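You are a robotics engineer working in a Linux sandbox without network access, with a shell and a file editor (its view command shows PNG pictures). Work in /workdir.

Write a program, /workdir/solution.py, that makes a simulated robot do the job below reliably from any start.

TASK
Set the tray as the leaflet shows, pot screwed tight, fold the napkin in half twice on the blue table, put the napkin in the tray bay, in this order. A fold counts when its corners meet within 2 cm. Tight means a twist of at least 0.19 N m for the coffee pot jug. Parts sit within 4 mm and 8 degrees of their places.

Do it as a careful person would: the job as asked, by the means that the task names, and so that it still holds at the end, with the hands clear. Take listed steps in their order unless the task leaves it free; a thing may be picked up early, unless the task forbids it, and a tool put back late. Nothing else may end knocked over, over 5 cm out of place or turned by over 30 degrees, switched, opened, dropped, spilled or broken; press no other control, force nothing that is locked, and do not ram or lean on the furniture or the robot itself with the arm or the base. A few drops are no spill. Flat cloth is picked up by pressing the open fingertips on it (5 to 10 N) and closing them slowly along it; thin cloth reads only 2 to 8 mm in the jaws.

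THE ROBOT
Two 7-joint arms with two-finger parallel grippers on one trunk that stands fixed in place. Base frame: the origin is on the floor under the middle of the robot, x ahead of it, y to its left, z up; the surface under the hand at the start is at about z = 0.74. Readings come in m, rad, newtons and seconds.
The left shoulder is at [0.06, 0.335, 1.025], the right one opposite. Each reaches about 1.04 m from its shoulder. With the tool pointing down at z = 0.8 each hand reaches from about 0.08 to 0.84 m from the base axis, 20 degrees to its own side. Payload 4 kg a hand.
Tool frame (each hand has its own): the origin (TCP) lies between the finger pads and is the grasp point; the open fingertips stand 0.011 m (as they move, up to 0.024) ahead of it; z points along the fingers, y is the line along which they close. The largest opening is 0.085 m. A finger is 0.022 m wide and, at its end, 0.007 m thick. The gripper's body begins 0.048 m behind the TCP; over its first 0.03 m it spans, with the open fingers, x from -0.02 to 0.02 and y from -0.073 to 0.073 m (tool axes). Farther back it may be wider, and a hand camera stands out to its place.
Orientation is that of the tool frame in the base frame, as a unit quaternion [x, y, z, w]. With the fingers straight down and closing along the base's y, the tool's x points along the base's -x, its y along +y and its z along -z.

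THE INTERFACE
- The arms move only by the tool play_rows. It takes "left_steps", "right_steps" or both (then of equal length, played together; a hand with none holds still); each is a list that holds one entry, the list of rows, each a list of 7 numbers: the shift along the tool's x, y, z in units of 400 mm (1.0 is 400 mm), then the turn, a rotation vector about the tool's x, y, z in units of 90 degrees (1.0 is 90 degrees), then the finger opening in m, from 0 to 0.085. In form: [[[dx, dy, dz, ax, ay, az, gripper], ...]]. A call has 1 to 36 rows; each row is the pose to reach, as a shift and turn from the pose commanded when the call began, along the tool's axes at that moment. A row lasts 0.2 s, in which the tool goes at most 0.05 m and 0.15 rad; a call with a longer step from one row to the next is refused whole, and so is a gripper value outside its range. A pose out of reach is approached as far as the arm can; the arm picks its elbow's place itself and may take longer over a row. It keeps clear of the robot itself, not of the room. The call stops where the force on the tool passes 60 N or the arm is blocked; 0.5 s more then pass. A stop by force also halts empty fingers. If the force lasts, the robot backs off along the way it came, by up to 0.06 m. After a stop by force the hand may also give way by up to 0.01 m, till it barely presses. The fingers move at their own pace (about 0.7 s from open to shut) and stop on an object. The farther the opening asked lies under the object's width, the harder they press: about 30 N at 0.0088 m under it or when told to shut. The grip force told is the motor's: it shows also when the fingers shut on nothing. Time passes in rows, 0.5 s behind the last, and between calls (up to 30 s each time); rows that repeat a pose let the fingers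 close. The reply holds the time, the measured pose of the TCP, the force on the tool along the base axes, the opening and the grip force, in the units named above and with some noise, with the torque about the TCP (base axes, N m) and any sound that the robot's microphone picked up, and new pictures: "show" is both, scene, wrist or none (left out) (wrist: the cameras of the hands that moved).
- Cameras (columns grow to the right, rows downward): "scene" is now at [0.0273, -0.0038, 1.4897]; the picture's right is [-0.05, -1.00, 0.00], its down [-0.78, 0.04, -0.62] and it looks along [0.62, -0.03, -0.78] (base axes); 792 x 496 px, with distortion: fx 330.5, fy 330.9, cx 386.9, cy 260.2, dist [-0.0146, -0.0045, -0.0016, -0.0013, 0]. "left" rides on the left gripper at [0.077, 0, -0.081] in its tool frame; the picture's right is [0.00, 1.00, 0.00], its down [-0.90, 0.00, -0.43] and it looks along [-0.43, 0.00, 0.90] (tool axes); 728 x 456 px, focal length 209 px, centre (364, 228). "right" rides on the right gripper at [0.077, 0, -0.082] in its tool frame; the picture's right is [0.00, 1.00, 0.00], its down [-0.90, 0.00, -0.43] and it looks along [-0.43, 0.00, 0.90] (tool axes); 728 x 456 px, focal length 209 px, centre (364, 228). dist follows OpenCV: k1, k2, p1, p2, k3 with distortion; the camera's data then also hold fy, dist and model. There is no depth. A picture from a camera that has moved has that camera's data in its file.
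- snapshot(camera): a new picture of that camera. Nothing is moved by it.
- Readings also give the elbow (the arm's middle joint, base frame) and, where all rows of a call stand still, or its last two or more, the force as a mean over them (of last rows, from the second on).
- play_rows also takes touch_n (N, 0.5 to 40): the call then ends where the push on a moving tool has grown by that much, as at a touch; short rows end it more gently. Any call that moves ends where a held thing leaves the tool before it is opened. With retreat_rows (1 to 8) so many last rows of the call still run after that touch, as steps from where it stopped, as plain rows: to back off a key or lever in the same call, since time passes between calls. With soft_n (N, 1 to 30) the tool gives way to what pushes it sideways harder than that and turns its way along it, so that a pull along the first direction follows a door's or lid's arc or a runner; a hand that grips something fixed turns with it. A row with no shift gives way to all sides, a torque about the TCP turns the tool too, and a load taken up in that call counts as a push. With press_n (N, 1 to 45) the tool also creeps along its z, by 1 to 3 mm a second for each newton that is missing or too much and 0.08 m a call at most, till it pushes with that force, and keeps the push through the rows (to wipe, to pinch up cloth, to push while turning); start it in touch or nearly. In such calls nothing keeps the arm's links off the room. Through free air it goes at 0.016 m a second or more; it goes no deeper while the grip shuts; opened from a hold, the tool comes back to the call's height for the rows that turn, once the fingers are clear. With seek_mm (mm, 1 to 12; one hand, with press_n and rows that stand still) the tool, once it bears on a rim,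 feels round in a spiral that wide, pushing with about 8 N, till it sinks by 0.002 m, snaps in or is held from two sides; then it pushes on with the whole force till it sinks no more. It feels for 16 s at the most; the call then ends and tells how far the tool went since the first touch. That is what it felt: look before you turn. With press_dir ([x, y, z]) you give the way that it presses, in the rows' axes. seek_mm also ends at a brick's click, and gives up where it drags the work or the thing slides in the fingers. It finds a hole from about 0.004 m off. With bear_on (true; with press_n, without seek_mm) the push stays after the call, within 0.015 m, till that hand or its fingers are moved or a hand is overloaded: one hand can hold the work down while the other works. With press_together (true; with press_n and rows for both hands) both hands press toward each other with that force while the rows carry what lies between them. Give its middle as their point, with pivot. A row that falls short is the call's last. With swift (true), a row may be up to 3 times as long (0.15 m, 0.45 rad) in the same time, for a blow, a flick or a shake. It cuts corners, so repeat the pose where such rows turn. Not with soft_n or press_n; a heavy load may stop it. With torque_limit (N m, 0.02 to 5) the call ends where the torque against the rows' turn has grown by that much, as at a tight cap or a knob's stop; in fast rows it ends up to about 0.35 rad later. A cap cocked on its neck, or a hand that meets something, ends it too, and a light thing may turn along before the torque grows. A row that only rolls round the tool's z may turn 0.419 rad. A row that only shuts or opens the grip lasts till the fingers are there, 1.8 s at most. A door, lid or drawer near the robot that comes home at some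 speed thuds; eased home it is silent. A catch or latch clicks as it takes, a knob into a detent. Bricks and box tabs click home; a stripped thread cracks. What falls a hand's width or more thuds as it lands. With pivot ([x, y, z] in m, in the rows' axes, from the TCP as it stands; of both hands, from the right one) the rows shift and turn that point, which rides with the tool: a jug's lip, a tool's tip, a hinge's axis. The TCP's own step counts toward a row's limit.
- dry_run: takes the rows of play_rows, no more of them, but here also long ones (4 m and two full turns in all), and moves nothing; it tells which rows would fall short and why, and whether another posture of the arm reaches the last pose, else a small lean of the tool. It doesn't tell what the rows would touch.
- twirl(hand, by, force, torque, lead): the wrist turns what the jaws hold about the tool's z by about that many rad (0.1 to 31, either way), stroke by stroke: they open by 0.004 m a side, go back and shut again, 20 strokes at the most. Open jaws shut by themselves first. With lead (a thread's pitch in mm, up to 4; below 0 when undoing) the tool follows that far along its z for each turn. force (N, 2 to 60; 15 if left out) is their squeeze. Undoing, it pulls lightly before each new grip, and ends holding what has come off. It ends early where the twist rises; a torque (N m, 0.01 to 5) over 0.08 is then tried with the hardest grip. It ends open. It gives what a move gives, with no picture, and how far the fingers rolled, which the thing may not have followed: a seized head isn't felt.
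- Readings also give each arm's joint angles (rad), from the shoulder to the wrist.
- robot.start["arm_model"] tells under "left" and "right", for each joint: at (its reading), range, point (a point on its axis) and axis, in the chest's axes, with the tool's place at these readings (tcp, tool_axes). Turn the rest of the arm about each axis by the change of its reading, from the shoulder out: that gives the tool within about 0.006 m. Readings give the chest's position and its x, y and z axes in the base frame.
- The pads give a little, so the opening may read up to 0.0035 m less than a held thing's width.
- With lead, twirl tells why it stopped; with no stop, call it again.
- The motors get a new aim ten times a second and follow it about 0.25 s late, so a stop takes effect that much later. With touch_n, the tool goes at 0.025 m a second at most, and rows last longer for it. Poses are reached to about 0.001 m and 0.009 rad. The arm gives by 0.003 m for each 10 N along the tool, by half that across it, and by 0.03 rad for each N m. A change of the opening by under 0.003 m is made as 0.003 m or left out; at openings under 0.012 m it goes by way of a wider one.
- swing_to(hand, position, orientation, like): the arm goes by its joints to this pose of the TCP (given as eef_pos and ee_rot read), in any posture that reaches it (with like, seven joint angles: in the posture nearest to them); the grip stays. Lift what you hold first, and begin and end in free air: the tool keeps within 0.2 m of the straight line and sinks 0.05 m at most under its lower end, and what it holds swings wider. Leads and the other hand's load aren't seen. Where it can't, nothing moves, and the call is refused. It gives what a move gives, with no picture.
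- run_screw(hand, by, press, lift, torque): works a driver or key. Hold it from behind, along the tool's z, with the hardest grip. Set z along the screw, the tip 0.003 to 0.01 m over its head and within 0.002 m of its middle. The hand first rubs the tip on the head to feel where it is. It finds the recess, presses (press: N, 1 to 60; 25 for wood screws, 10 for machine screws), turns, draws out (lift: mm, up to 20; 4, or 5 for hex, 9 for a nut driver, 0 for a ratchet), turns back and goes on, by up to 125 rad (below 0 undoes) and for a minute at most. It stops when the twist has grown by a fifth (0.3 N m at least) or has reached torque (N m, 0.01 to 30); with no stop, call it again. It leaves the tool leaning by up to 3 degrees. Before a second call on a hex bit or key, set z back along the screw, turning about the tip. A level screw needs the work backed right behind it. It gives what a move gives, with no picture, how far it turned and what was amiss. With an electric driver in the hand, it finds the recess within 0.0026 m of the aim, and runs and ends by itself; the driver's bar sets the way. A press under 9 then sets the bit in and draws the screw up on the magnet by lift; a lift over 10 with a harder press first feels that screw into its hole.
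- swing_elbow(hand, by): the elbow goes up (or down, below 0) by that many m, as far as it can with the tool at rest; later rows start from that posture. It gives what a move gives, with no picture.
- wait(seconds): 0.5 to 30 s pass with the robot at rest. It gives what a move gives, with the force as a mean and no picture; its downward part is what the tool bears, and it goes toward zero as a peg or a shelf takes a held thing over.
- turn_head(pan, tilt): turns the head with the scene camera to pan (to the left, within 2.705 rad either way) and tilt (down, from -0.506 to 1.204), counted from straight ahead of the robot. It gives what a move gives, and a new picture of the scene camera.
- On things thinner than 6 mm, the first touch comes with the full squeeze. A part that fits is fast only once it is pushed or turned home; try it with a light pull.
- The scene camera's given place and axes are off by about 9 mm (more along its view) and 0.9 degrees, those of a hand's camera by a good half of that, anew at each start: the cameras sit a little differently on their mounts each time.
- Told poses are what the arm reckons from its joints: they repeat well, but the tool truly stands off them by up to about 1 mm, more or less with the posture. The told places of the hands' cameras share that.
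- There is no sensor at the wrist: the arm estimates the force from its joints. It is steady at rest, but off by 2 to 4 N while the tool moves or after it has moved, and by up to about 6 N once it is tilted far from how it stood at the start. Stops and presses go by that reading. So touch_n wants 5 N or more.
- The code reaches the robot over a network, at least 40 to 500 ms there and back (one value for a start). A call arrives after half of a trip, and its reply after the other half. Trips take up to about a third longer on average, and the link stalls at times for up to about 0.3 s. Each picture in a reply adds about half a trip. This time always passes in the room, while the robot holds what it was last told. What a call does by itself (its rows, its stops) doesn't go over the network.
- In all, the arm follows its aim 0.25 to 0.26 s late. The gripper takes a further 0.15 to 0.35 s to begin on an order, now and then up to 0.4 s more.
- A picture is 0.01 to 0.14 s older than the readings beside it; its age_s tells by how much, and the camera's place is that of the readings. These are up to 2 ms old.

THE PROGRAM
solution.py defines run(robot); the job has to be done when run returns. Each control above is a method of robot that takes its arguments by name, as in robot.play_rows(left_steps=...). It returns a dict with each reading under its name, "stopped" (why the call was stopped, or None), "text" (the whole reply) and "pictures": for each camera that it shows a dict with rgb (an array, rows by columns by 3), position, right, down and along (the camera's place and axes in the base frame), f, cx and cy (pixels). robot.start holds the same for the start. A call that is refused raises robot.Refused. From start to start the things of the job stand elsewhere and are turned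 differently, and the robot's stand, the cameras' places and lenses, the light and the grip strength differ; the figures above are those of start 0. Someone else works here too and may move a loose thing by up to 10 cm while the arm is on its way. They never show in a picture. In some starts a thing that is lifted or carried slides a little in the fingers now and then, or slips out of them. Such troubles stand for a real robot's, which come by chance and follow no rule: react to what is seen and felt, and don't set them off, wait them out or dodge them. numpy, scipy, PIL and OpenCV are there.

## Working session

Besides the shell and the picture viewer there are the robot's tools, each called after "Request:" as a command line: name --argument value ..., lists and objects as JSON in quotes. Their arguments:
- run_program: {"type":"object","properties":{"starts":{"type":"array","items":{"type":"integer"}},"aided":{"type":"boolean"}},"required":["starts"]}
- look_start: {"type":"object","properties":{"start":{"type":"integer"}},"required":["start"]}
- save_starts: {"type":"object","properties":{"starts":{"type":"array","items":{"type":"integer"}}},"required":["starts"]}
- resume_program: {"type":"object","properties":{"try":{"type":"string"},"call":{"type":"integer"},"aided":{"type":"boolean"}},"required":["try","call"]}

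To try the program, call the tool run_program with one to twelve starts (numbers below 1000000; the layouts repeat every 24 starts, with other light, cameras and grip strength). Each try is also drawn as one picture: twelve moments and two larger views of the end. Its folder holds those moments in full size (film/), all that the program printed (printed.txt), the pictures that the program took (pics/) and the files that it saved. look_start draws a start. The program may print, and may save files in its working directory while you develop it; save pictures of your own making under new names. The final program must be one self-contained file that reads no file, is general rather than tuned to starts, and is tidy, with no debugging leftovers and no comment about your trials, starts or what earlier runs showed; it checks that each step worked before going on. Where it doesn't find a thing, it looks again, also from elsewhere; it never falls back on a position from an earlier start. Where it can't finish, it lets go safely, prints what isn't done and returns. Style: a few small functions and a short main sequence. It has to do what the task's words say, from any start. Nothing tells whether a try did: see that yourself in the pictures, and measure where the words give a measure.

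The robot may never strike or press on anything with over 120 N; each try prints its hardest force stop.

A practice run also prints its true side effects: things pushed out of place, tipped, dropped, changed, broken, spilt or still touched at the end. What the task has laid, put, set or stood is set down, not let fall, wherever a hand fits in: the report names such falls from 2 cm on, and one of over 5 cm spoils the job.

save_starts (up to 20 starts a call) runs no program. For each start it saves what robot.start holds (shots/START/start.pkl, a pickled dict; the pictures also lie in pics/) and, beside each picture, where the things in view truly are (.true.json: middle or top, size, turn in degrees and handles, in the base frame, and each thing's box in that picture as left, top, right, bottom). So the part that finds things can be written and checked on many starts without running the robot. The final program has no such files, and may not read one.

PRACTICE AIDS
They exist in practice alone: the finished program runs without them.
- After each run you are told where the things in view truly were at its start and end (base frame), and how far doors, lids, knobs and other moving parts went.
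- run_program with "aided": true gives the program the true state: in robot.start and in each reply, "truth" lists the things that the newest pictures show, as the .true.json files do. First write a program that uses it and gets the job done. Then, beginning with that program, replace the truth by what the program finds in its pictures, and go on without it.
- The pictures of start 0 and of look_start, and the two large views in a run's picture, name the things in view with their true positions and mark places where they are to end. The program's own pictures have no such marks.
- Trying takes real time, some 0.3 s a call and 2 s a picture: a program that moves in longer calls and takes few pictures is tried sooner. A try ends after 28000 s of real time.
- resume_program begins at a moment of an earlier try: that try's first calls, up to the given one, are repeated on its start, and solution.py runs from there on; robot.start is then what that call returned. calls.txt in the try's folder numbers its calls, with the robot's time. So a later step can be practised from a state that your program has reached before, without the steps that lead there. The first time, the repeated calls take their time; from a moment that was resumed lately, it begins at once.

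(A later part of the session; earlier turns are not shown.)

Request:
run_program --starts '[1203,1218,1210,1219,1205,1229,1227,1234,1243,1251,1253,1258]' --aided true

```text
start 1203: the program ran to its end; ended at 151 s after 59 calls; force stops 0; side effects: none; picture: runs/074_start1203/film.png
truly, at the start (base frame, m): coffee pot boiler middle [0.829, -0.126, 0.772], turned -115.0 degrees; coffee funnel middle [0.52, -0.388, 0.779], turned -96.0 degrees; filter gasket middle [0.512, -0.458, 0.762], turned -96.0 degrees; coffee pot lid middle [0.722, -0.093, 0.757], turned -93.0 degrees; demitasse middle [0.642, -0.683, 0.762], turned 11.0 degrees; demitasse middle [0.537, -0.553, 0.762], turned 161.0 degrees; blue sugar bowl middle [0.548, -0.074, 0.758], turned -85.0 degrees; sugar bowl lid middle [0.624, -0.128, 0.755], turned -107.0 degrees; coffee pot jug middle [0.529, -0.2, 0.775], turned 96.0 degrees; napkin middle [0.678, 0.186, 0.74], its own corners [[0.57, 0.38, 0.741], [0.487, 0.089, 0.741], [0.778, 0.0, 0.741], [0.86, 0.291, 0.742]], 100% lying open; blue table top [0.815, -0.15, 0.74], turned -90.0 degrees; tray bay top [0.72, -0.482, 0.745], turned -90.0 degrees; funnel rest middle [0.516, -0.423, 0.759], turned -96.0 degrees; coffee tray middle [0.72, -0.4, 0.75], turned -90.0 degrees
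truly, at the end (base frame, m): coffee pot boiler middle [0.829, -0.126, 0.772], turned -115.0 degrees; coffee funnel middle [0.52, -0.388, 0.779], turned -96.0 degrees; filter gasket middle [0.512, -0.458, 0.762], turned -96.0 degrees; coffee pot lid middle [0.722, -0.093, 0.757], turned -93.0 degrees; demitasse middle [0.642, -0.683, 0.762], turned 11.0 degrees; demitasse middle [0.537, -0.553, 0.762], turned 161.0 degrees; blue sugar bowl middle [0.548, -0.074, 0.758], turned -85.0 degrees; sugar bowl lid middle [0.624, -0.128, 0.755], turned -107.0 degrees; coffee pot jug middle [0.529, -0.2, 0.775], turned 96.0 degrees; napkin middle [0.723, -0.5, 0.751], its own corners [[0.647, -0.562, 0.748], [0.647, -0.559, 0.748], [0.651, -0.556, 0.747], [0.66, -0.569, 0.754]], 25% lying open; blue table top [0.815, -0.15, 0.74], turned -90.0 degrees; tray bay top [0.72, -0.482, 0.745], turned -90.0 degrees; coffee tray middle [0.72, -0.4, 0.75], turned -90.0 degrees; funnel rest middle [0.516, -0.423, 0.759], turned -96.0 degrees; coffee tray leaflet middle [0.999, -0.43, 0.873], turned -102.0 degrees

start 1218: the program ran to its end; ended at 158 s after 66 calls; force stops 0; side effects: none; picture: runs/074_start1218/film.png
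truly, at the start (base frame, m): coffee pot boiler middle [0.805, -0.078, 0.772], turned -114.0 degrees; coffee funnel middle [0.531, -0.25, 0.779], turned -102.0 degrees; filter gasket middle [0.516, -0.319, 0.762], turned -102.0 degrees; coffee pot lid middle [0.7, -0.08, 0.757], turned -90.0 degrees; demitasse middle [0.554, -0.439, 0.762], turned 45.0 degrees; demitasse middle [0.651, -0.594, 0.762], turned 28.0 degrees; blue sugar bowl middle [0.525, -0.021, 0.758], turned -159.0 degrees; sugar bowl lid middle [0.624, -0.097, 0.755], turned -89.0 degrees; coffee pot jug middle [0.518, -0.13, 0.775], turned -11.0 degrees; napkin middle [0.686, 0.198, 0.74], its own corners [[0.523, 0.349, 0.741], [0.535, 0.047, 0.741], [0.839, 0.053, 0.741], [0.827, 0.355, 0.742]], 100% lying open; blue table top [0.815, -0.1, 0.74], turned -90.0 degrees; tray bay top [0.72, -0.432, 0.745], turned -90.0 degrees; funnel rest middle [0.524, -0.284, 0.759], turned -102.0 degrees; coffee tray middle [0.72, -0.35, 0.75], turned -90.0 degrees
truly, at the end (base frame, m): coffee pot boiler middle [0.805, -0.078, 0.772], turned -114.0 degrees; coffee funnel middle [0.531, -0.25, 0.779], turned -102.0 degrees; filter gasket middle [0.516, -0.319, 0.762], turned -102.0 degrees; coffee pot lid middle [0.7, -0.08, 0.757], turned -90.0 degrees; demitasse middle [0.554, -0.439, 0.762], turned 45.0 degrees; demitasse middle [0.651, -0.594, 0.762], turned 28.0 degrees; blue sugar bowl middle [0.525, -0.021, 0.758], turned -159.0 degrees; sugar bowl lid middle [0.624, -0.097, 0.755], turned -89.0 degrees; coffee pot jug middle [0.518, -0.13, 0.775], turned -11.0 degrees; napkin middle [0.719, -0.448, 0.752], its own corners [[0.656, -0.521, 0.749], [0.642, -0.516, 0.748], [0.65, -0.515, 0.747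], [0.664, -0.518, 0.755]], 24% lying open; blue table top [0.815, -0.1, 0.74], turned -90.0 degrees; tray bay top [0.72, -0.432, 0.745], turned -90.0 degrees; coffee tray middle [0.72, -0.35, 0.75], turned -90.0 degrees; funnel rest middle [0.524, -0.284, 0.759], turned -102.0 degrees; coffee tray leaflet middle [1.01, -0.255, 0.873], turned -89.0 degrees

start 1210: the program ran to its end; ended at 158 s after 59 calls; force stops 0; side effects: none; picture: runs/074_start1210/film.png
truly, at the start (base frame, m): coffee pot boiler middle [0.891, -0.11, 0.772], turned -92.0 degrees; coffee funnel middle [0.482, -0.268, 0.779], turned -85.0 degrees; filter gasket middle [0.488, -0.338, 0.762], turned -85.0 degrees; coffee pot lid middle [0.698, -0.054, 0.757], turned -78.0 degrees; demitasse middle [0.488, -0.432, 0.762], turned -109.0 degrees; demitasse middle [0.472, -0.583, 0.762], turned 137.0 degrees; blue sugar bowl middle [0.481, -0.033, 0.758], turned -105.0 degrees; sugar bowl lid middle [0.615, -0.082, 0.755], turned -90.0 degrees; coffee pot jug middle [0.473, -0.139, 0.775], turned -22.0 degrees; napkin middle [0.696, 0.169, 0.74], its own corners [[0.542, 0.329, 0.741], [0.537, 0.027, 0.741], [0.84, 0.015, 0.741], [0.846, 0.317, 0.742]], 100% lying open; blue table top [0.765, -0.1, 0.74], turned -90.0 degrees; tray bay top [0.67, -0.432, 0.745], turned -90.0 degrees; funnel rest middle [0.485, -0.303, 0.759], turned -85.0 degrees; coffee tray middle [0.67, -0.35, 0.75], turned -90.0 degrees
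truly, at the end (base frame, m): coffee pot boiler middle [0.891, -0.11, 0.772], turned -92.0 degrees; coffee funnel middle [0.482, -0.268, 0.779], turned -85.0 degrees; filter gasket middle [0.488, -0.338, 0.762], turned -85.0 degrees; coffee pot lid middle [0.698, -0.054, 0.757], turned -78.0 degrees; demitasse middle [0.488, -0.432, 0.762], turned -109.0 degrees; demitasse middle [0.472, -0.583, 0.762], turned 137.0 degrees; blue sugar bowl middle [0.481, -0.033, 0.758], turned -105.0 degrees; sugar bowl lid middle [0.615, -0.082, 0.755], turned -90.0 degrees; coffee pot jug middle [0.473, -0.139, 0.775], turned -22.0 degrees; napkin middle [0.661, -0.436, 0.752], its own corners [[0.598, -0.522, 0.747], [0.589, -0.506, 0.747], [0.595, -0.501, 0.747], [0.601, -0.512, 0.751]], 26% lying open; blue table top [0.765, -0.1, 0.74], turned -90.0 degrees; tray bay top [0.67, -0.432, 0.745], turned -90.0 degrees; coffee tray middle [0.67, -0.35, 0.75], turned -90.0 degrees; funnel rest middle [0.485, -0.303, 0.759], turned -85.0 degrees; coffee tray leaflet middle [0.912, -0.403, 0.873], turned -88.0 degrees

start 1219: the program ran to its end; ended at 146 s after 59 calls; force stops 0; side effects: none; picture: runs/074_start1219/film.png
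truly, at the start (base frame, m): coffee pot boiler middle [0.836, -0.073, 0.772], turned -102.0 degrees; coffee funnel middle [0.496, -0.315, 0.779], turned -97.0 degrees; filter gasket middle [0.487, -0.384, 0.762], turned -97.0 degrees; coffee pot lid middle [0.714, -0.078, 0.757], turned -68.0 degrees; demitasse middle [0.477, -0.476, 0.762], turned 150.0 degrees; demitasse middle [0.616, -0.626, 0.762], turned 51.0 degrees; blue sugar bowl middle [0.471, -0.034, 0.758], turned -80.0 degrees; sugar bowl lid middle [0.579, -0.07, 0.755], turned -172.0 degrees; coffee pot jug middle [0.487, -0.141, 0.775], turned 89.0 degrees; napkin middle [0.606, 0.219, 0.74], its own corners [[0.447, 0.374, 0.741], [0.452, 0.071, 0.741], [0.755, 0.07, 0.741], [0.751, 0.372, 0.742]], 100% lying open; blue table top [0.765, -0.1, 0.74], turned -90.0 degrees; tray bay top [0.67, -0.432, 0.745], turned -90.0 degrees; funnel rest middle [0.491, -0.35, 0.759], turned -97.0 degrees; coffee tray middle [0.67, -0.35, 0.75], turned -90.0 degrees
truly, at the end (base frame, m): coffee pot boiler middle [0.836, -0.073, 0.772], turned -102.0 degrees; coffee funnel middle [0.496, -0.315, 0.779], turned -97.0 degrees; filter gasket middle [0.487, -0.384, 0.762], turned -97.0 degrees; coffee pot lid middle [0.714, -0.078, 0.757], turned -68.0 degrees; demitasse middle [0.477, -0.476, 0.762], turned 150.0 degrees; demitasse middle [0.616, -0.626, 0.762], turned 51.0 degrees; blue sugar bowl middle [0.471, -0.034, 0.758], turned -80.0 degrees; sugar bowl lid middle [0.579, -0.07, 0.755], turned -172.0 degrees; coffee pot jug middle [0.487, -0.141, 0.775], turned 89.0 degrees; napkin middle [0.671, -0.447, 0.751], its own corners [[0.603, -0.515, 0.748], [0.592, -0.512, 0.748], [0.602, -0.511, 0.747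], [0.607, -0.515, 0.752]], 26% lying open; blue table top [0.765, -0.1, 0.74], turned -90.0 degrees; tray bay top [0.67, -0.432, 0.745], turned -90.0 degrees; coffee tray middle [0.67, -0.35, 0.75], turned -90.0 degrees; funnel rest middle [0.491, -0.35, 0.759], turned -97.0 degrees

start 1205: the program ran to its end; ended at 146 s after 59 calls; force stops 0; side effects: none; picture: runs/074_start1205/film.png
truly, at the start (base frame, m): coffee pot boiler middle [0.7, -0.075, 0.772], turned -90.0 degrees; coffee funnel middle [0.425, -0.244, 0.779], turned -86.0 degrees; filter gasket middle [0.43, -0.314, 0.762], turned -86.0 degrees; coffee pot lid middle [0.603, -0.097, 0.757], turned -91.0 degrees; demitasse middle [0.455, -0.478, 0.762], turned -108.0 degrees; demitasse middle [0.472, -0.63, 0.762], turned 56.0 degrees; blue sugar bowl middle [0.847, -0.047, 0.758], turned 162.0 degrees; sugar bowl lid middle [0.548, -0.012, 0.755], turned -84.0 degrees; coffee pot jug middle [0.41, -0.106, 0.775], turned 100.0 degrees; napkin middle [0.571, 0.205, 0.74], its own corners [[0.374, 0.306, 0.741], [0.467, 0.019, 0.741], [0.758, 0.107, 0.741], [0.664, 0.394, 0.742]], 100% lying open; blue table top [0.715, -0.1, 0.74], turned -90.0 degrees; tray bay top [0.62, -0.432, 0.745], turned -90.0 degrees; coffee tray middle [0.62, -0.35, 0.75], turned -90.0 degrees; funnel rest middle [0.427, -0.279, 0.759], turned -86.0 degrees; coffee tray leaflet middle [0.889, -0.34, 0.873], turned -96.0 degrees
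truly, at the end (base frame, m): coffee pot boiler middle [0.7, -0.075, 0.772], turned -90.0 degrees; coffee funnel middle [0.425, -0.244, 0.779], turned -86.0 degrees; filter gasket middle [0.43, -0.314, 0.762], turned -86.0 degrees; coffee pot lid middle [0.603, -0.097, 0.757], turned -91.0 degrees; demitasse middle [0.455, -0.478, 0.762], turned -108.0 degrees; demitasse middle [0.472, -0.63, 0.762], turned 56.0 degrees; blue sugar bowl middle [0.847, -0.047, 0.758], turned 162.0 degrees; sugar bowl lid middle [0.548, -0.012, 0.755], turned -84.0 degrees; coffee pot jug middle [0.41, -0.106, 0.775], turned 100.0 degrees; napkin middle [0.615, -0.443, 0.751], its own corners [[0.542, -0.506, 0.748], [0.543, -0.512, 0.748], [0.552, -0.508, 0.747], [0.548, -0.511, 0.751]], 26% lying open; blue table top [0.715, -0.1, 0.74], turned -90.0 degrees; tray bay top [0.62, -0.432, 0.745], turned -90.0 degrees; coffee tray middle [0.62, -0.35, 0.75], turned -90.0 degrees; funnel rest middle [0.427, -0.279, 0.759], turned -86.0 degrees; coffee tray leaflet middle [0.889, -0.34, 0.873], turned -96.0 degrees

start 1229: the program ran to its end; ended at 145 s after 59 calls; force stops 0; side effects: none; picture: runs/074_start1229/film.png
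truly, at the start (base frame, m): coffee pot boiler middle [0.7, -0.075, 0.772], turned -90.0 degrees; coffee funnel middle [0.425, -0.244, 0.779], turned -86.0 degrees; filter gasket middle [0.43, -0.314, 0.762], turned -86.0 degrees; coffee pot lid middle [0.603, -0.097, 0.757], turned -91.0 degrees; demitasse middle [0.455, -0.478, 0.762], turned -108.0 degrees; demitasse middle [0.472, -0.629, 0.762], turned 56.0 degrees; blue sugar bowl middle [0.847, -0.047, 0.758], turned 162.0 degrees; sugar bowl lid middle [0.548, -0.012, 0.755], turned -84.0 degrees; coffee pot jug middle [0.41, -0.106, 0.775], turned 100.0 degrees; napkin middle [0.571, 0.205, 0.74], its own corners [[0.374, 0.306, 0.741], [0.467, 0.019, 0.741], [0.758, 0.108, 0.741], [0.664, 0.395, 0.742]], 100% lying open; blue table top [0.715, -0.1, 0.74], turned -90.0 degrees; tray bay top [0.62, -0.432, 0.745], turned -90.0 degrees; coffee tray middle [0.62, -0.35, 0.75], turned -90.0 degrees; funnel rest middle [0.427, -0.279, 0.759], turned -86.0 degrees; coffee tray leaflet middle [0.889, -0.34, 0.873], turned -96.0 degrees
truly, at the end (base frame, m): coffee pot boiler middle [0.7, -0.075, 0.772], turned -90.0 degrees; coffee funnel middle [0.425, -0.244, 0.779], turned -86.0 degrees; filter gasket middle [0.43, -0.314, 0.762], turned -86.0 degrees; coffee pot lid middle [0.603, -0.097, 0.757], turned -91.0 degrees; demitasse middle [0.455, -0.478, 0.762], turned -108.0 degrees; demitasse middle [0.472, -0.629, 0.762], turned 56.0 degrees; blue sugar bowl middle [0.847, -0.047, 0.758], turned 162.0 degrees; sugar bowl lid middle [0.548, -0.012, 0.755], turned -84.0 degrees; coffee pot jug middle [0.41, -0.106, 0.775], turned 100.0 degrees; napkin middle [0.631, -0.426, 0.759], its own corners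 [[0.567, -0.516, 0.75], [0.549, -0.51, 0.747], [0.552, -0.506, 0.747], [0.692, -0.338, 0.747]], 25% lying open; blue table top [0.715, -0.1, 0.74], turned -90.0 degrees; tray bay top [0.62, -0.432, 0.745], turned -90.0 degrees; coffee tray middle [0.62, -0.35, 0.75], turned -90.0 degrees; funnel rest middle [0.427, -0.279, 0.759], turned -86.0 degrees; coffee tray leaflet middle [0.889, -0.34, 0.873], turned -96.0 degrees
FAILED the napkin does not lie within the bay

start 1227: the program ran to its end; ended at 157 s after 62 calls; force stops 0; side effects: none; picture: runs/074_start1227/film.png
truly, at the start (base frame, m): coffee pot boiler middle [0.829, -0.126, 0.772], turned -115.0 degrees; coffee funnel middle [0.52, -0.388, 0.779], turned -96.0 degrees; filter gasket middle [0.512, -0.458, 0.762], turned -96.0 degrees; coffee pot lid middle [0.722, -0.093, 0.757], turned -93.0 degrees; demitasse middle [0.642, -0.683, 0.762], turned 11.0 degrees; demitasse middle [0.537, -0.553, 0.762], turned 161.0 degrees; blue sugar bowl middle [0.548, -0.074, 0.758], turned -85.0 degrees; sugar bowl lid middle [0.624, -0.128, 0.755], turned -107.0 degrees; coffee pot jug middle [0.529, -0.2, 0.775], turned 96.0 degrees; napkin middle [0.678, 0.186, 0.74], its own corners [[0.57, 0.38, 0.741], [0.487, 0.089, 0.741], [0.778, 0.0, 0.741], [0.86, 0.291, 0.742]], 100% lying open; blue table top [0.815, -0.15, 0.74], turned -90.0 degrees; tray bay top [0.72, -0.482, 0.745], turned -90.0 degrees; funnel rest middle [0.516, -0.423, 0.759], turned -96.0 degrees; coffee tray middle [0.72, -0.4, 0.75], turned -90.0 degrees
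truly, at the end (base frame, m): coffee pot boiler middle [0.829, -0.126, 0.772], turned -115.0 degrees; coffee funnel middle [0.52, -0.388, 0.779], turned -96.0 degrees; filter gasket middle [0.512, -0.458, 0.762], turned -96.0 degrees; coffee pot lid middle [0.722, -0.093, 0.757], turned -93.0 degrees; demitasse middle [0.642, -0.683, 0.762], turned 11.0 degrees; demitasse middle [0.537, -0.553, 0.762], turned 161.0 degrees; blue sugar bowl middle [0.548, -0.074, 0.758], turned -85.0 degrees; sugar bowl lid middle [0.624, -0.128, 0.755], turned -107.0 degrees; coffee pot jug middle [0.529, -0.2, 0.775], turned 96.0 degrees; napkin middle [0.712, -0.491, 0.754], its own corners [[0.662, -0.583, 0.747], [0.644, -0.564, 0.749], [0.654, -0.557, 0.747], [0.655, -0.567, 0.751]], 26% lying open; blue table top [0.815, -0.15, 0.74], turned -90.0 degrees; tray bay top [0.72, -0.482, 0.745], turned -90.0 degrees; coffee tray middle [0.72, -0.4, 0.75], turned -90.0 degrees; funnel rest middle [0.516, -0.423, 0.759], turned -96.0 degrees; coffee tray leaflet middle [0.999, -0.43, 0.873], turned -102.0 degrees
regrip

start 1234: the program ran to its end; ended at 142 s after 59 calls; force stops 0; side effects: none; picture: runs/074_start1234/film.png
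truly, at the start (base frame, m): coffee pot boiler middle [0.891, -0.11, 0.772], turned -92.0 degrees; coffee funnel middle [0.482, -0.268, 0.779], turned -85.0 degrees; filter gasket middle [0.488, -0.338, 0.762], turned -85.0 degrees; coffee pot lid middle [0.698, -0.054, 0.757], turned -78.0 degrees; demitasse middle [0.488, -0.432, 0.762], turned -109.0 degrees; demitasse middle [0.472, -0.583, 0.762], turned 137.0 degrees; blue sugar bowl middle [0.481, -0.033, 0.758], turned -105.0 degrees; sugar bowl lid middle [0.615, -0.082, 0.755], turned -90.0 degrees; coffee pot jug middle [0.473, -0.139, 0.775], turned -22.0 degrees; napkin middle [0.696, 0.169, 0.74], its own corners [[0.542, 0.329, 0.741], [0.537, 0.027, 0.741], [0.84, 0.015, 0.741], [0.846, 0.317, 0.742]], 100% lying open; blue table top [0.765, -0.1, 0.74], turned -90.0 degrees; tray bay top [0.67, -0.432, 0.745], turned -90.0 degrees; coffee tray middle [0.67, -0.35, 0.75], turned -90.0 degrees; funnel rest middle [0.485, -0.303, 0.759], turned -85.0 degrees; coffee tray leaflet middle [0.912, -0.403, 0.873], turned -88.0 degrees
truly, at the end (base frame, m): coffee pot boiler middle [0.891, -0.11, 0.772], turned -92.0 degrees; coffee funnel middle [0.482, -0.268, 0.779], turned -85.0 degrees; filter gasket middle [0.488, -0.338, 0.762], turned -85.0 degrees; coffee pot lid middle [0.698, -0.054, 0.757], turned -78.0 degrees; demitasse middle [0.488, -0.432, 0.762], turned -109.0 degrees; demitasse middle [0.472, -0.583, 0.762], turned 137.0 degrees; blue sugar bowl middle [0.481, -0.033, 0.758], turned -105.0 degrees; sugar bowl lid middle [0.615, -0.082, 0.755], turned -90.0 degrees; coffee pot jug middle [0.473, -0.139, 0.775], turned -22.0 degrees; napkin middle [0.669, -0.448, 0.751], its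 own corners [[0.603, -0.514, 0.748], [0.596, -0.513, 0.748], [0.605, -0.513, 0.747], [0.607, -0.517, 0.754]], 25% lying open; blue table top [0.765, -0.1, 0.74], turned -90.0 degrees; tray bay top [0.67, -0.432, 0.745], turned -90.0 degrees; coffee tray middle [0.67, -0.35, 0.75], turned -90.0 degrees; funnel rest middle [0.485, -0.303, 0.759], turned -85.0 degrees; coffee tray leaflet middle [0.912, -0.403, 0.873], turned -88.0 degrees

start 1243: the program ran to its end; ended at 149 s after 59 calls; force stops 0; side effects: none; picture: runs/074_start1243/film.png
truly, at the start (base frame, m): coffee pot boiler middle [0.836, -0.073, 0.772], turned -102.0 degrees; coffee funnel middle [0.496, -0.315, 0.779], turned -97.0 degrees; filter gasket middle [0.487, -0.384, 0.762], turned -97.0 degrees; coffee pot lid middle [0.714, -0.078, 0.757], turned -68.0 degrees; demitasse middle [0.477, -0.476, 0.762], turned 150.0 degrees; demitasse middle [0.616, -0.626, 0.762], turned 51.0 degrees; blue sugar bowl middle [0.471, -0.034, 0.758], turned -80.0 degrees; sugar bowl lid middle [0.579, -0.07, 0.755], turned -172.0 degrees; coffee pot jug middle [0.487, -0.141, 0.775], turned 89.0 degrees; napkin middle [0.606, 0.219, 0.74], its own corners [[0.447, 0.374, 0.741], [0.452, 0.071, 0.741], [0.755, 0.07, 0.741], [0.751, 0.372, 0.742]], 100% lying open; blue table top [0.765, -0.1, 0.74], turned -90.0 degrees; tray bay top [0.67, -0.432, 0.745], turned -90.0 degrees; funnel rest middle [0.491, -0.35, 0.759], turned -97.0 degrees; coffee tray middle [0.67, -0.35, 0.75], turned -90.0 degrees
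truly, at the end (base frame, m): coffee pot boiler middle [0.836, -0.073, 0.772], turned -102.0 degrees; coffee funnel middle [0.496, -0.315, 0.779], turned -97.0 degrees; filter gasket middle [0.487, -0.384, 0.762], turned -97.0 degrees; coffee pot lid middle [0.714, -0.078, 0.757], turned -68.0 degrees; demitasse middle [0.477, -0.476, 0.762], turned 150.0 degrees; demitasse middle [0.616, -0.626, 0.762], turned 51.0 degrees; blue sugar bowl middle [0.471, -0.034, 0.758], turned -80.0 degrees; sugar bowl lid middle [0.579, -0.07, 0.755], turned -172.0 degrees; coffee pot jug middle [0.487, -0.141, 0.775], turned 89.0 degrees; napkin middle [0.67, -0.45, 0.75], its own corners [[0.596, -0.511, 0.748], [0.59, -0.509, 0.748], [0.597, -0.508, 0.747], [0.605, -0.518, 0.751]], 25% lying open; blue table top [0.765, -0.1, 0.74], turned -90.0 degrees; tray bay top [0.67, -0.432, 0.745], turned -90.0 degrees; coffee tray middle [0.67, -0.35, 0.75], turned -90.0 degrees; funnel rest middle [0.491, -0.35, 0.759], turned -97.0 degrees

start 1251: the program ran to its end; ended at 148 s after 59 calls; force stops 0; side effects: none; picture: runs/074_start1251/film.png
truly, at the start (base frame, m): coffee pot boiler middle [0.829, -0.126, 0.772], turned -115.0 degrees; coffee funnel middle [0.52, -0.388, 0.779], turned -96.0 degrees; filter gasket middle [0.512, -0.458, 0.762], turned -96.0 degrees; coffee pot lid middle [0.722, -0.093, 0.757], turned -93.0 degrees; demitasse middle [0.642, -0.683, 0.762], turned 11.0 degrees; demitasse middle [0.537, -0.553, 0.762], turned 161.0 degrees; blue sugar bowl middle [0.548, -0.074, 0.758], turned -85.0 degrees; sugar bowl lid middle [0.624, -0.128, 0.755], turned -107.0 degrees; coffee pot jug middle [0.529, -0.2, 0.775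], turned 96.0 degrees; napkin middle [0.678, 0.186, 0.74], its own corners [[0.57, 0.38, 0.741], [0.487, 0.089, 0.741], [0.778, 0.0, 0.741], [0.86, 0.291, 0.742]], 100% lying open; blue table top [0.815, -0.15, 0.74], turned -90.0 degrees; tray bay top [0.72, -0.482, 0.745], turned -90.0 degrees; funnel rest middle [0.516, -0.423, 0.759], turned -96.0 degrees; coffee tray middle [0.72, -0.4, 0.75], turned -90.0 degrees
truly, at the end (base frame, m): coffee pot boiler middle [0.829, -0.126, 0.772], turned -115.0 degrees; coffee funnel middle [0.52, -0.388, 0.779], turned -96.0 degrees; filter gasket middle [0.512, -0.458, 0.762], turned -96.0 degrees; coffee pot lid middle [0.722, -0.093, 0.757], turned -93.0 degrees; demitasse middle [0.642, -0.683, 0.762], turned 11.0 degrees; demitasse middle [0.537, -0.553, 0.762], turned 161.0 degrees; blue sugar bowl middle [0.548, -0.074, 0.758], turned -85.0 degrees; sugar bowl lid middle [0.624, -0.128, 0.755], turned -107.0 degrees; coffee pot jug middle [0.529, -0.2, 0.775], turned 96.0 degrees; napkin middle [0.717, -0.501, 0.753], its own corners [[0.651, -0.551, 0.749], [0.646, -0.567, 0.748], [0.652, -0.564, 0.747], [0.654, -0.566, 0.75]], 24% lying open; blue table top [0.815, -0.15, 0.74], turned -90.0 degrees; tray bay top [0.72, -0.482, 0.745], turned -90.0 degrees; coffee tray middle [0.72, -0.4, 0.75], turned -90.0 degrees; funnel rest middle [0.516, -0.423, 0.759], turned -96.0 degrees; coffee tray leaflet middle [0.999, -0.43, 0.873], turned -102.0 degrees

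start 1253: the program ran to its end; ended at 154 s after 59 calls; force stops 0; side effects: none; picture: runs/074_start1253/film.png
truly, at the start (base frame, m): coffee pot boiler middle [0.7, -0.075, 0.772], turned -90.0 degrees; coffee funnel middle [0.425, -0.244, 0.779], turned -86.0 degrees; filter gasket middle [0.43, -0.314, 0.762], turned -86.0 degrees; coffee pot lid middle [0.603, -0.097, 0.757], turned -91.0 degrees; demitasse middle [0.455, -0.478, 0.762], turned -108.0 degrees; demitasse middle [0.472, -0.63, 0.762], turned 56.0 degrees; blue sugar bowl middle [0.847, -0.047, 0.758], turned 162.0 degrees; sugar bowl lid middle [0.548, -0.012, 0.755], turned -84.0 degrees; coffee pot jug middle [0.41, -0.106, 0.775], turned 100.0 degrees; napkin middle [0.571, 0.205, 0.74], its own corners [[0.374, 0.306, 0.741], [0.467, 0.019, 0.741], [0.758, 0.107, 0.741], [0.664, 0.394, 0.742]], 100% lying open; blue table top [0.715, -0.1, 0.74], turned -90.0 degrees; tray bay top [0.62, -0.432, 0.745], turned -90.0 degrees; coffee tray middle [0.62, -0.35, 0.75], turned -90.0 degrees; funnel rest middle [0.427, -0.279, 0.759], turned -86.0 degrees; coffee tray leaflet middle [0.889, -0.34, 0.873], turned -96.0 degrees
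truly, at the end (base frame, m): coffee pot boiler middle [0.7, -0.075, 0.772], turned -90.0 degrees; coffee funnel middle [0.425, -0.244, 0.779], turned -86.0 degrees; filter gasket middle [0.43, -0.314, 0.762], turned -86.0 degrees; coffee pot lid middle [0.603, -0.097, 0.757], turned -91.0 degrees; demitasse middle [0.455, -0.478, 0.762], turned -108.0 degrees; demitasse middle [0.472, -0.63, 0.762], turned 56.0 degrees; blue sugar bowl middle [0.847, -0.047, 0.758], turned 162.0 degrees; sugar bowl lid middle [0.548, -0.012, 0.755], turned -84.0 degrees; coffee pot jug middle [0.41, -0.106, 0.775], turned 100.0 degrees; napkin middle [0.62, -0.445, 0.752], its own corners [[0.55, -0.503, 0.749], [0.542, -0.508, 0.747], [0.547, -0.504, 0.747], [0.561, -0.515, 0.75]], 25% lying open; blue table top [0.715, -0.1, 0.74], turned -90.0 degrees; tray bay top [0.62, -0.432, 0.745], turned -90.0 degrees; coffee tray middle [0.62, -0.35, 0.75], turned -90.0 degrees; funnel rest middle [0.427, -0.279, 0.759], turned -86.0 degrees; coffee tray leaflet middle [0.889, -0.34, 0.873], turned -96.0 degrees

start 1258: the program ran to its end; ended at 156 s after 65 calls; force stops 0; side effects: none; picture: runs/074_start1258/film.png
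truly, at the start (base frame, m): coffee pot boiler middle [0.891, -0.11, 0.772], turned -92.0 degrees; coffee funnel middle [0.482, -0.268, 0.779], turned -85.0 degrees; filter gasket middle [0.488, -0.338, 0.762], turned -85.0 degrees; coffee pot lid middle [0.698, -0.054, 0.757], turned -78.0 degrees; demitasse middle [0.488, -0.432, 0.762], turned -109.0 degrees; demitasse middle [0.472, -0.583, 0.762], turned 137.0 degrees; blue sugar bowl middle [0.481, -0.033, 0.758], turned -105.0 degrees; sugar bowl lid middle [0.615, -0.082, 0.755], turned -90.0 degrees; coffee pot jug middle [0.473, -0.139, 0.775], turned -22.0 degrees; napkin middle [0.696, 0.169, 0.74], its own corners [[0.542, 0.329, 0.741], [0.537, 0.027, 0.741], [0.84, 0.015, 0.741], [0.846, 0.317, 0.742]], 100% lying open; blue table top [0.765, -0.1, 0.74], turned -90.0 degrees; tray bay top [0.67, -0.432, 0.745], turned -90.0 degrees; funnel rest middle [0.485, -0.303, 0.759], turned -85.0 degrees; coffee tray middle [0.67, -0.35, 0.75], turned -90.0 degrees; coffee tray leaflet middle [0.912, -0.403, 0.873], turned -88.0 degrees
truly, at the end (base frame, m): coffee pot boiler middle [0.891, -0.11, 0.772], turned -92.0 degrees; coffee funnel middle [0.482, -0.268, 0.779], turned -85.0 degrees; filter gasket middle [0.488, -0.338, 0.762], turned -85.0 degrees; coffee pot lid middle [0.698, -0.054, 0.757], turned -78.0 degrees; demitasse middle [0.488, -0.432, 0.762], turned -109.0 degrees; demitasse middle [0.472, -0.583, 0.762], turned 137.0 degrees; blue sugar bowl middle [0.481, -0.033, 0.758], turned -105.0 degrees; sugar bowl lid middle [0.615, -0.082, 0.755], turned -90.0 degrees; coffee pot jug middle [0.473, -0.139, 0.775], turned -22.0 degrees; napkin middle [0.67, -0.431, 0.756], its own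 corners [[0.621, -0.53, 0.747], [0.606, -0.498, 0.748], [0.607, -0.493, 0.747], [0.621, -0.512, 0.756]], 25% lying open; blue table top [0.765, -0.1, 0.74], turned -90.0 degrees; tray bay top [0.67, -0.432, 0.745], turned -90.0 degrees; coffee tray middle [0.67, -0.35, 0.75], turned -90.0 degrees; funnel rest middle [0.485, -0.303, 0.759], turned -85.0 degrees; coffee tray leaflet middle [0.912, -0.403, 0.873], turned -88.0 degrees
regrip regrip
```

```bash
cd /workdir && python dev/t5.py 074 pat1 pat2 | cut -c1-220; tail -1 solution.py
```

```text
rise=[[0.0, 3.0, 12.0, 25.0, 28.0, 34.0, 36.0], [0.0, 0.04, 0.066, 0.076, 0.076, 0.017, 0.0]]
  074 1203 len 132 slide[ -2   4] |pat1 S 23 [  2  -4   1][ 18 -10   4] |pat2 S 17 [ -2  -4   0][ 11 -12   6]
  074 1210 len 142 slide[ -6  -8] |pat1 S 26 [  8 -12   8][ 14 -10  20] |pat2 S 21 [  6 -18   0][  9  -8   4]
  074 1219 len 138 slide[ -3   2] |pat1 S 19 [  9  -1   4][ 14  -2   8] |pat2 S 16 [  6  -4   0][ 10  -4   4]
  074 1227 len 144 slide[  0  -8] |pat1 S 26 [ 18 -16   4][ 14  -9   6] |pat2 S 27 [ 13 -22  -1][  6  -6   3]
  074 1243 len 136 slide[ -3   1] |pat1 S 25 [  4  -2   4][ 18 -10   6] |pat2 S 18 [  2  -2   0][ 12 -10   4]
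  074 1251 len 136 slide[  0  -5] |pat1 S 17 [  6  12   6][ 10  -4   8] |pat2 S 17 [  2  14   2][  5   0   2]
  074 1253 len 135 slide[ -4   0] |pat1 S 22 [  8   3   5][ 19  -6   4] |pat2 S 20 [  6   3   2][ 16  -9   3]
     pat1 mean [ 22.5   7.9  -2.7   4.7  15.2  -7.1   8.  -20.3] sd [3.3 5.  8.6 2.1 2.9 3.1 5.1 2.4]
     pat2 mean [ 19.5   4.7  -4.9   0.6   9.9  -7.    3.9 191.8] sd [ 3.6  4.3 11.6  0.9  3.5  3.5  1.2  2.7]
rise=[[0.0, 3.0, 12.0, 25.0, 28.0, 34.0, 36.0], [0.0, 0.04, 0.07400000000000001, 0.084, 0.084, 0.017, 0.0]]
  074 1205 len 138 slide[  0  -6] |pat1 S 12 [ -3   6   4][  3   0   8] |pat2 S 10 [ -6   4   0][  0  -1   4]
  074 1218 len 135 slide[ -6   6] |pat1 S 21 [ 12  -4   4][ 18  -2   8] |pat2 S 23 [ 10  -6   2][ 18  -2   8]
  074 1229 len 134 slide[ -4  -1] |pat1 S 41 [ 17  -4   4][ 39 -12   4] |pat2 S224 [ 16  -8   3][142 170   0]
  074 1234 len 140 slide[ -2   3] |pat1 S 14 [  7   2   2][ 10  -1   6] |pat2 S 13 [  2  -1   0][  6  -4   6]
  074 1258 len 133 slide[  0  -2] |pat1 S 31 [ 15 -26   1][ 20 -17   2] |pat2 S 40 [ 14 -34   0][ 14 -16   8]
     pat1 mean [ 24.    9.7  -5.5   3.2  18.1  -6.5   6.  -19.2] sd [11.1  7.2 10.9  1.6 12.1  6.9  2.5  2.6]
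     pat2 mean [ 62.    7.6  -9.    1.   36.2  29.2   5.2 195.7] sd [81.5  8.1 13.4  1.2 53.  70.6  3.1  3.6]
PLAN = '''V.update(rise=apex(pick(0.084,0.076)), en=10, bay=1, ex=[-0.04,0,0,0.05,1,1], R=[0.004,-0.001,0.014])'''
```

```bash
cd /workdir && for r in 060 061 062 063 064 065 066 067 068 069; do echo "== $r $(ls -d runs/${r}_* | wc -l)"; python dev/t5.py $r pat1 pat2 2>/dev/null | grep -v '^  0' | cut -c1-200; done
```

```text
== 060 8
lean1=0.15 skew=0 cuts=[12, 25, 28, 31, 34] w=0.012
     pat1 mean [24.4  0.5 -7.   2.5  1.5  9.  19.5 44.5] sd [0. 0. 0. 0. 0. 0. 0. 0.]
lean1=0.15 skew=0 cuts=[12, 25, 28, 31, 34] w=0.02
     pat1 mean [ 48.5  26.5 -33.   20.   16.5 -17.   21.  -27.5] sd [0. 0. 0. 0. 0. 0. 0. 0.]
     pat2 mean [ 216.7  -83.  -117.5    3.5  -85.   -91.5   11.5  266. ] sd [0. 0. 0. 0. 0. 0. 0. 0.]
lean1=0.15 skew=0 cuts=[] w=0.012
     pat1 mean [ 19.7   5.5 -16.   -1.5   8.5 -10.   10.5 -22.5] sd [0. 0. 0. 0. 0. 0. 0. 0.]
lean1=0.15 skew=0.06 cuts=[12, 25, 28, 31, 34] w=0.02
     pat1 mean [ 34.4  17.  -27.    7.   23.  -18.    9.  -24. ] sd [0. 0. 0. 0. 0. 0. 0. 0.]
lean1=0.45 skew=0 cuts=[] w=0.012
     pat1 mean [ 35.7  17.2 -20.5   6.    8.8 -10.   10.5 -13.7] sd [14.   0.2 19.   6.   3.8  8.5  7.5  2.2]
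     pat2 mean [ 19.1  15.5  -4.5   0.    6.5  -8.5   1.  196.5] sd [0. 0. 0. 0. 0. 0. 0. 0.]
lean1=0.45 skew=0.06 cuts=[12, 25, 28, 31, 34] w=0.012
     pat1 mean [ 17.5   5.    3.5   5.   11.    0.5  11.  -23. ] sd [0. 0. 0. 0. 0. 0. 0. 0.]
     pat2 mean [ 14.2   2.5   2.5   3.   10.5  -4.5   6.  186.5] sd [0. 0. 0. 0. 0. 0. 0. 0.]
lean1=0.45 skew=0.06 cuts=[] w=0.012
     pat1 mean [ 27.2  16.  -17.5   9.5  14.   -8.5  13.5 -27. ] sd [0. 0. 0. 0. 0. 0. 0. 0.]
     pat2 mean [ 28.4  16.5 -19.   -1.5  14.5  -8.    2.5 185.5] sd [0. 0. 0. 0. 0. 0. 0. 0.]
== 061 12
== 062 10
R=[0.005, -0.001, 0.014]
     pat1 mean [ 20.1   8.5  -6.1   5.8  11.5  -3.5   9.2 -21.2] sd [ 5.5  6.9 10.7  4.2  1.5  2.3  1.1  2.4]
R=[0.005, -0.001, 0.019]
     pat1 mean [ 18.6   8.7  -3.7   6.   11.3   0.7  10.2 -20.8] sd [1.6 2.7 5.5 4.6 2.7 5.  2.7 0.8]
== 063 10
head=0.25
     pat1 mean [ 23.7  10.4 -16.1   5.4  11.  -11.1   8.  -19.7] sd [6.  3.1 7.  1.4 3.6 4.4 1.1 2.4]
head=0.55
     pat1 mean [ 26.2  11.7 -20.4   3.7  11.5 -11.4   8.3 -16.2] sd [12.3  8.7  9.9  0.7  2.6  6.6  2.3  2.2]
== 064 8

     pat1 mean [ 16.8  -2.2  -1.6   3.4   5.3  -4.2   7.2 -21.8] sd [3.4 5.2 8.8 3.7 6.1 6.4 2.5 2.6]
     pat2 mean [ 16.   -4.3  -3.5   1.    1.3  -3.4   4.5 192.4] sd [3.  5.6 7.1 1.  6.5 5.6 1.6 3.9]
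== 065 4

     pat1 mean [ 19.   -1.1  -4.2   4.9   7.6  -1.8  12.4 -23.9] sd [2.5 2.8 8.4 4.9 3.9 6.5 3.9 2.5]
== 066 10
head=0.25 inplane=1 adv=0.001 lean=1.0 R=[0.0, -0.006, 0.014]
     pat1 mean [ 17.1  -9.3   1.1  -2.   -3.3   4.9   7.4 -20.8] sd [2.5 1.5 4.7 8.3 4.7 1.1 6.5 3.9]
head=None inplane=0 adv=0.006 lean=0.6 R=[0.005, -0.001, 0.014]
     pat1 mean [ 20.3  -1.8   0.    6.6   9.   -4.   12.8 -25.7] sd [5.4 3.4 9.5 4.6 4.2 7.8 3.5 1.6]
== 067 10
rise=[[0.0, 3.0, 12.0, 25.0, 28.0, 34.0, 36.0], [0.0, 0.035, 0.06, 0.065, 0.06, 0.01, 0.0]]
     pat1 mean [ 22.6   0.2  12.    6.6  10.1  10.2  12.1 -23.2] sd [1.8 5.  6.8 1.1 4.  4.8 1.1 1.4]
rise=[[0.0, 3.0, 12.0, 25.0, 28.0, 34.0, 36.0], [0.0, 0.04, 0.07, 0.08, 0.078, 0.014, 0.0]]
     pat1 mean [ 16.5   0.6   6.8   4.6   7.1   6.    9.1 -22.6] sd [2.2 6.  7.6 1.8 2.2 5.3 1.4 1.4]
== 068 12
R=[-0.002, -0.008, 0.014] pin=None
     pat1 mean [ 36.8  -4.2   1.8   2.4  14.6  20.2  11.6 -21.6] sd [54.7  7.5  9.4  1.6 37.5 38.5  7.2  1.9]
R=[0.005, -0.005, 0.014] pin=[0.035, 0.008, 0.45]
     pat1 mean [ 21.9  -9.2  14.1  -0.2  -2.8  11.9  10.  -20. ] sd [5.4 4.1 5.7 3.8 2.9 4.6 4.3 2. ]
== 069 12
R=[0.004, -0.001, 0.014]
     pat1 mean [ 18.9  -2.1   6.7   4.4   8.3  -1.9   7.6 -21.6] sd [3.7 5.9 6.9 2.8 2.8 6.4 4.2 2.5]
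     pat2 mean [ 16.4  -4.5   2.9   1.3   5.7  -3.3   4.9 191.6] sd [4.4 5.4 6.3 1.6 4.1 8.5 3.4 2.9]
R=[0.004, -0.001, 0.019]
     pat1 mean [ 18.3   0.3  -6.1   2.6   8.   -3.6  10.9 -21.6] sd [ 6.   3.9 11.5  3.2  3.1  7.1  2.1  2.2]
     pat2 mean [ 18.5  -5.  -10.5   2.1   1.   -2.4   6.4 192.9] sd [ 7.1  3.  11.4  1.6  4.7  5.2  2.2  1.9]
```

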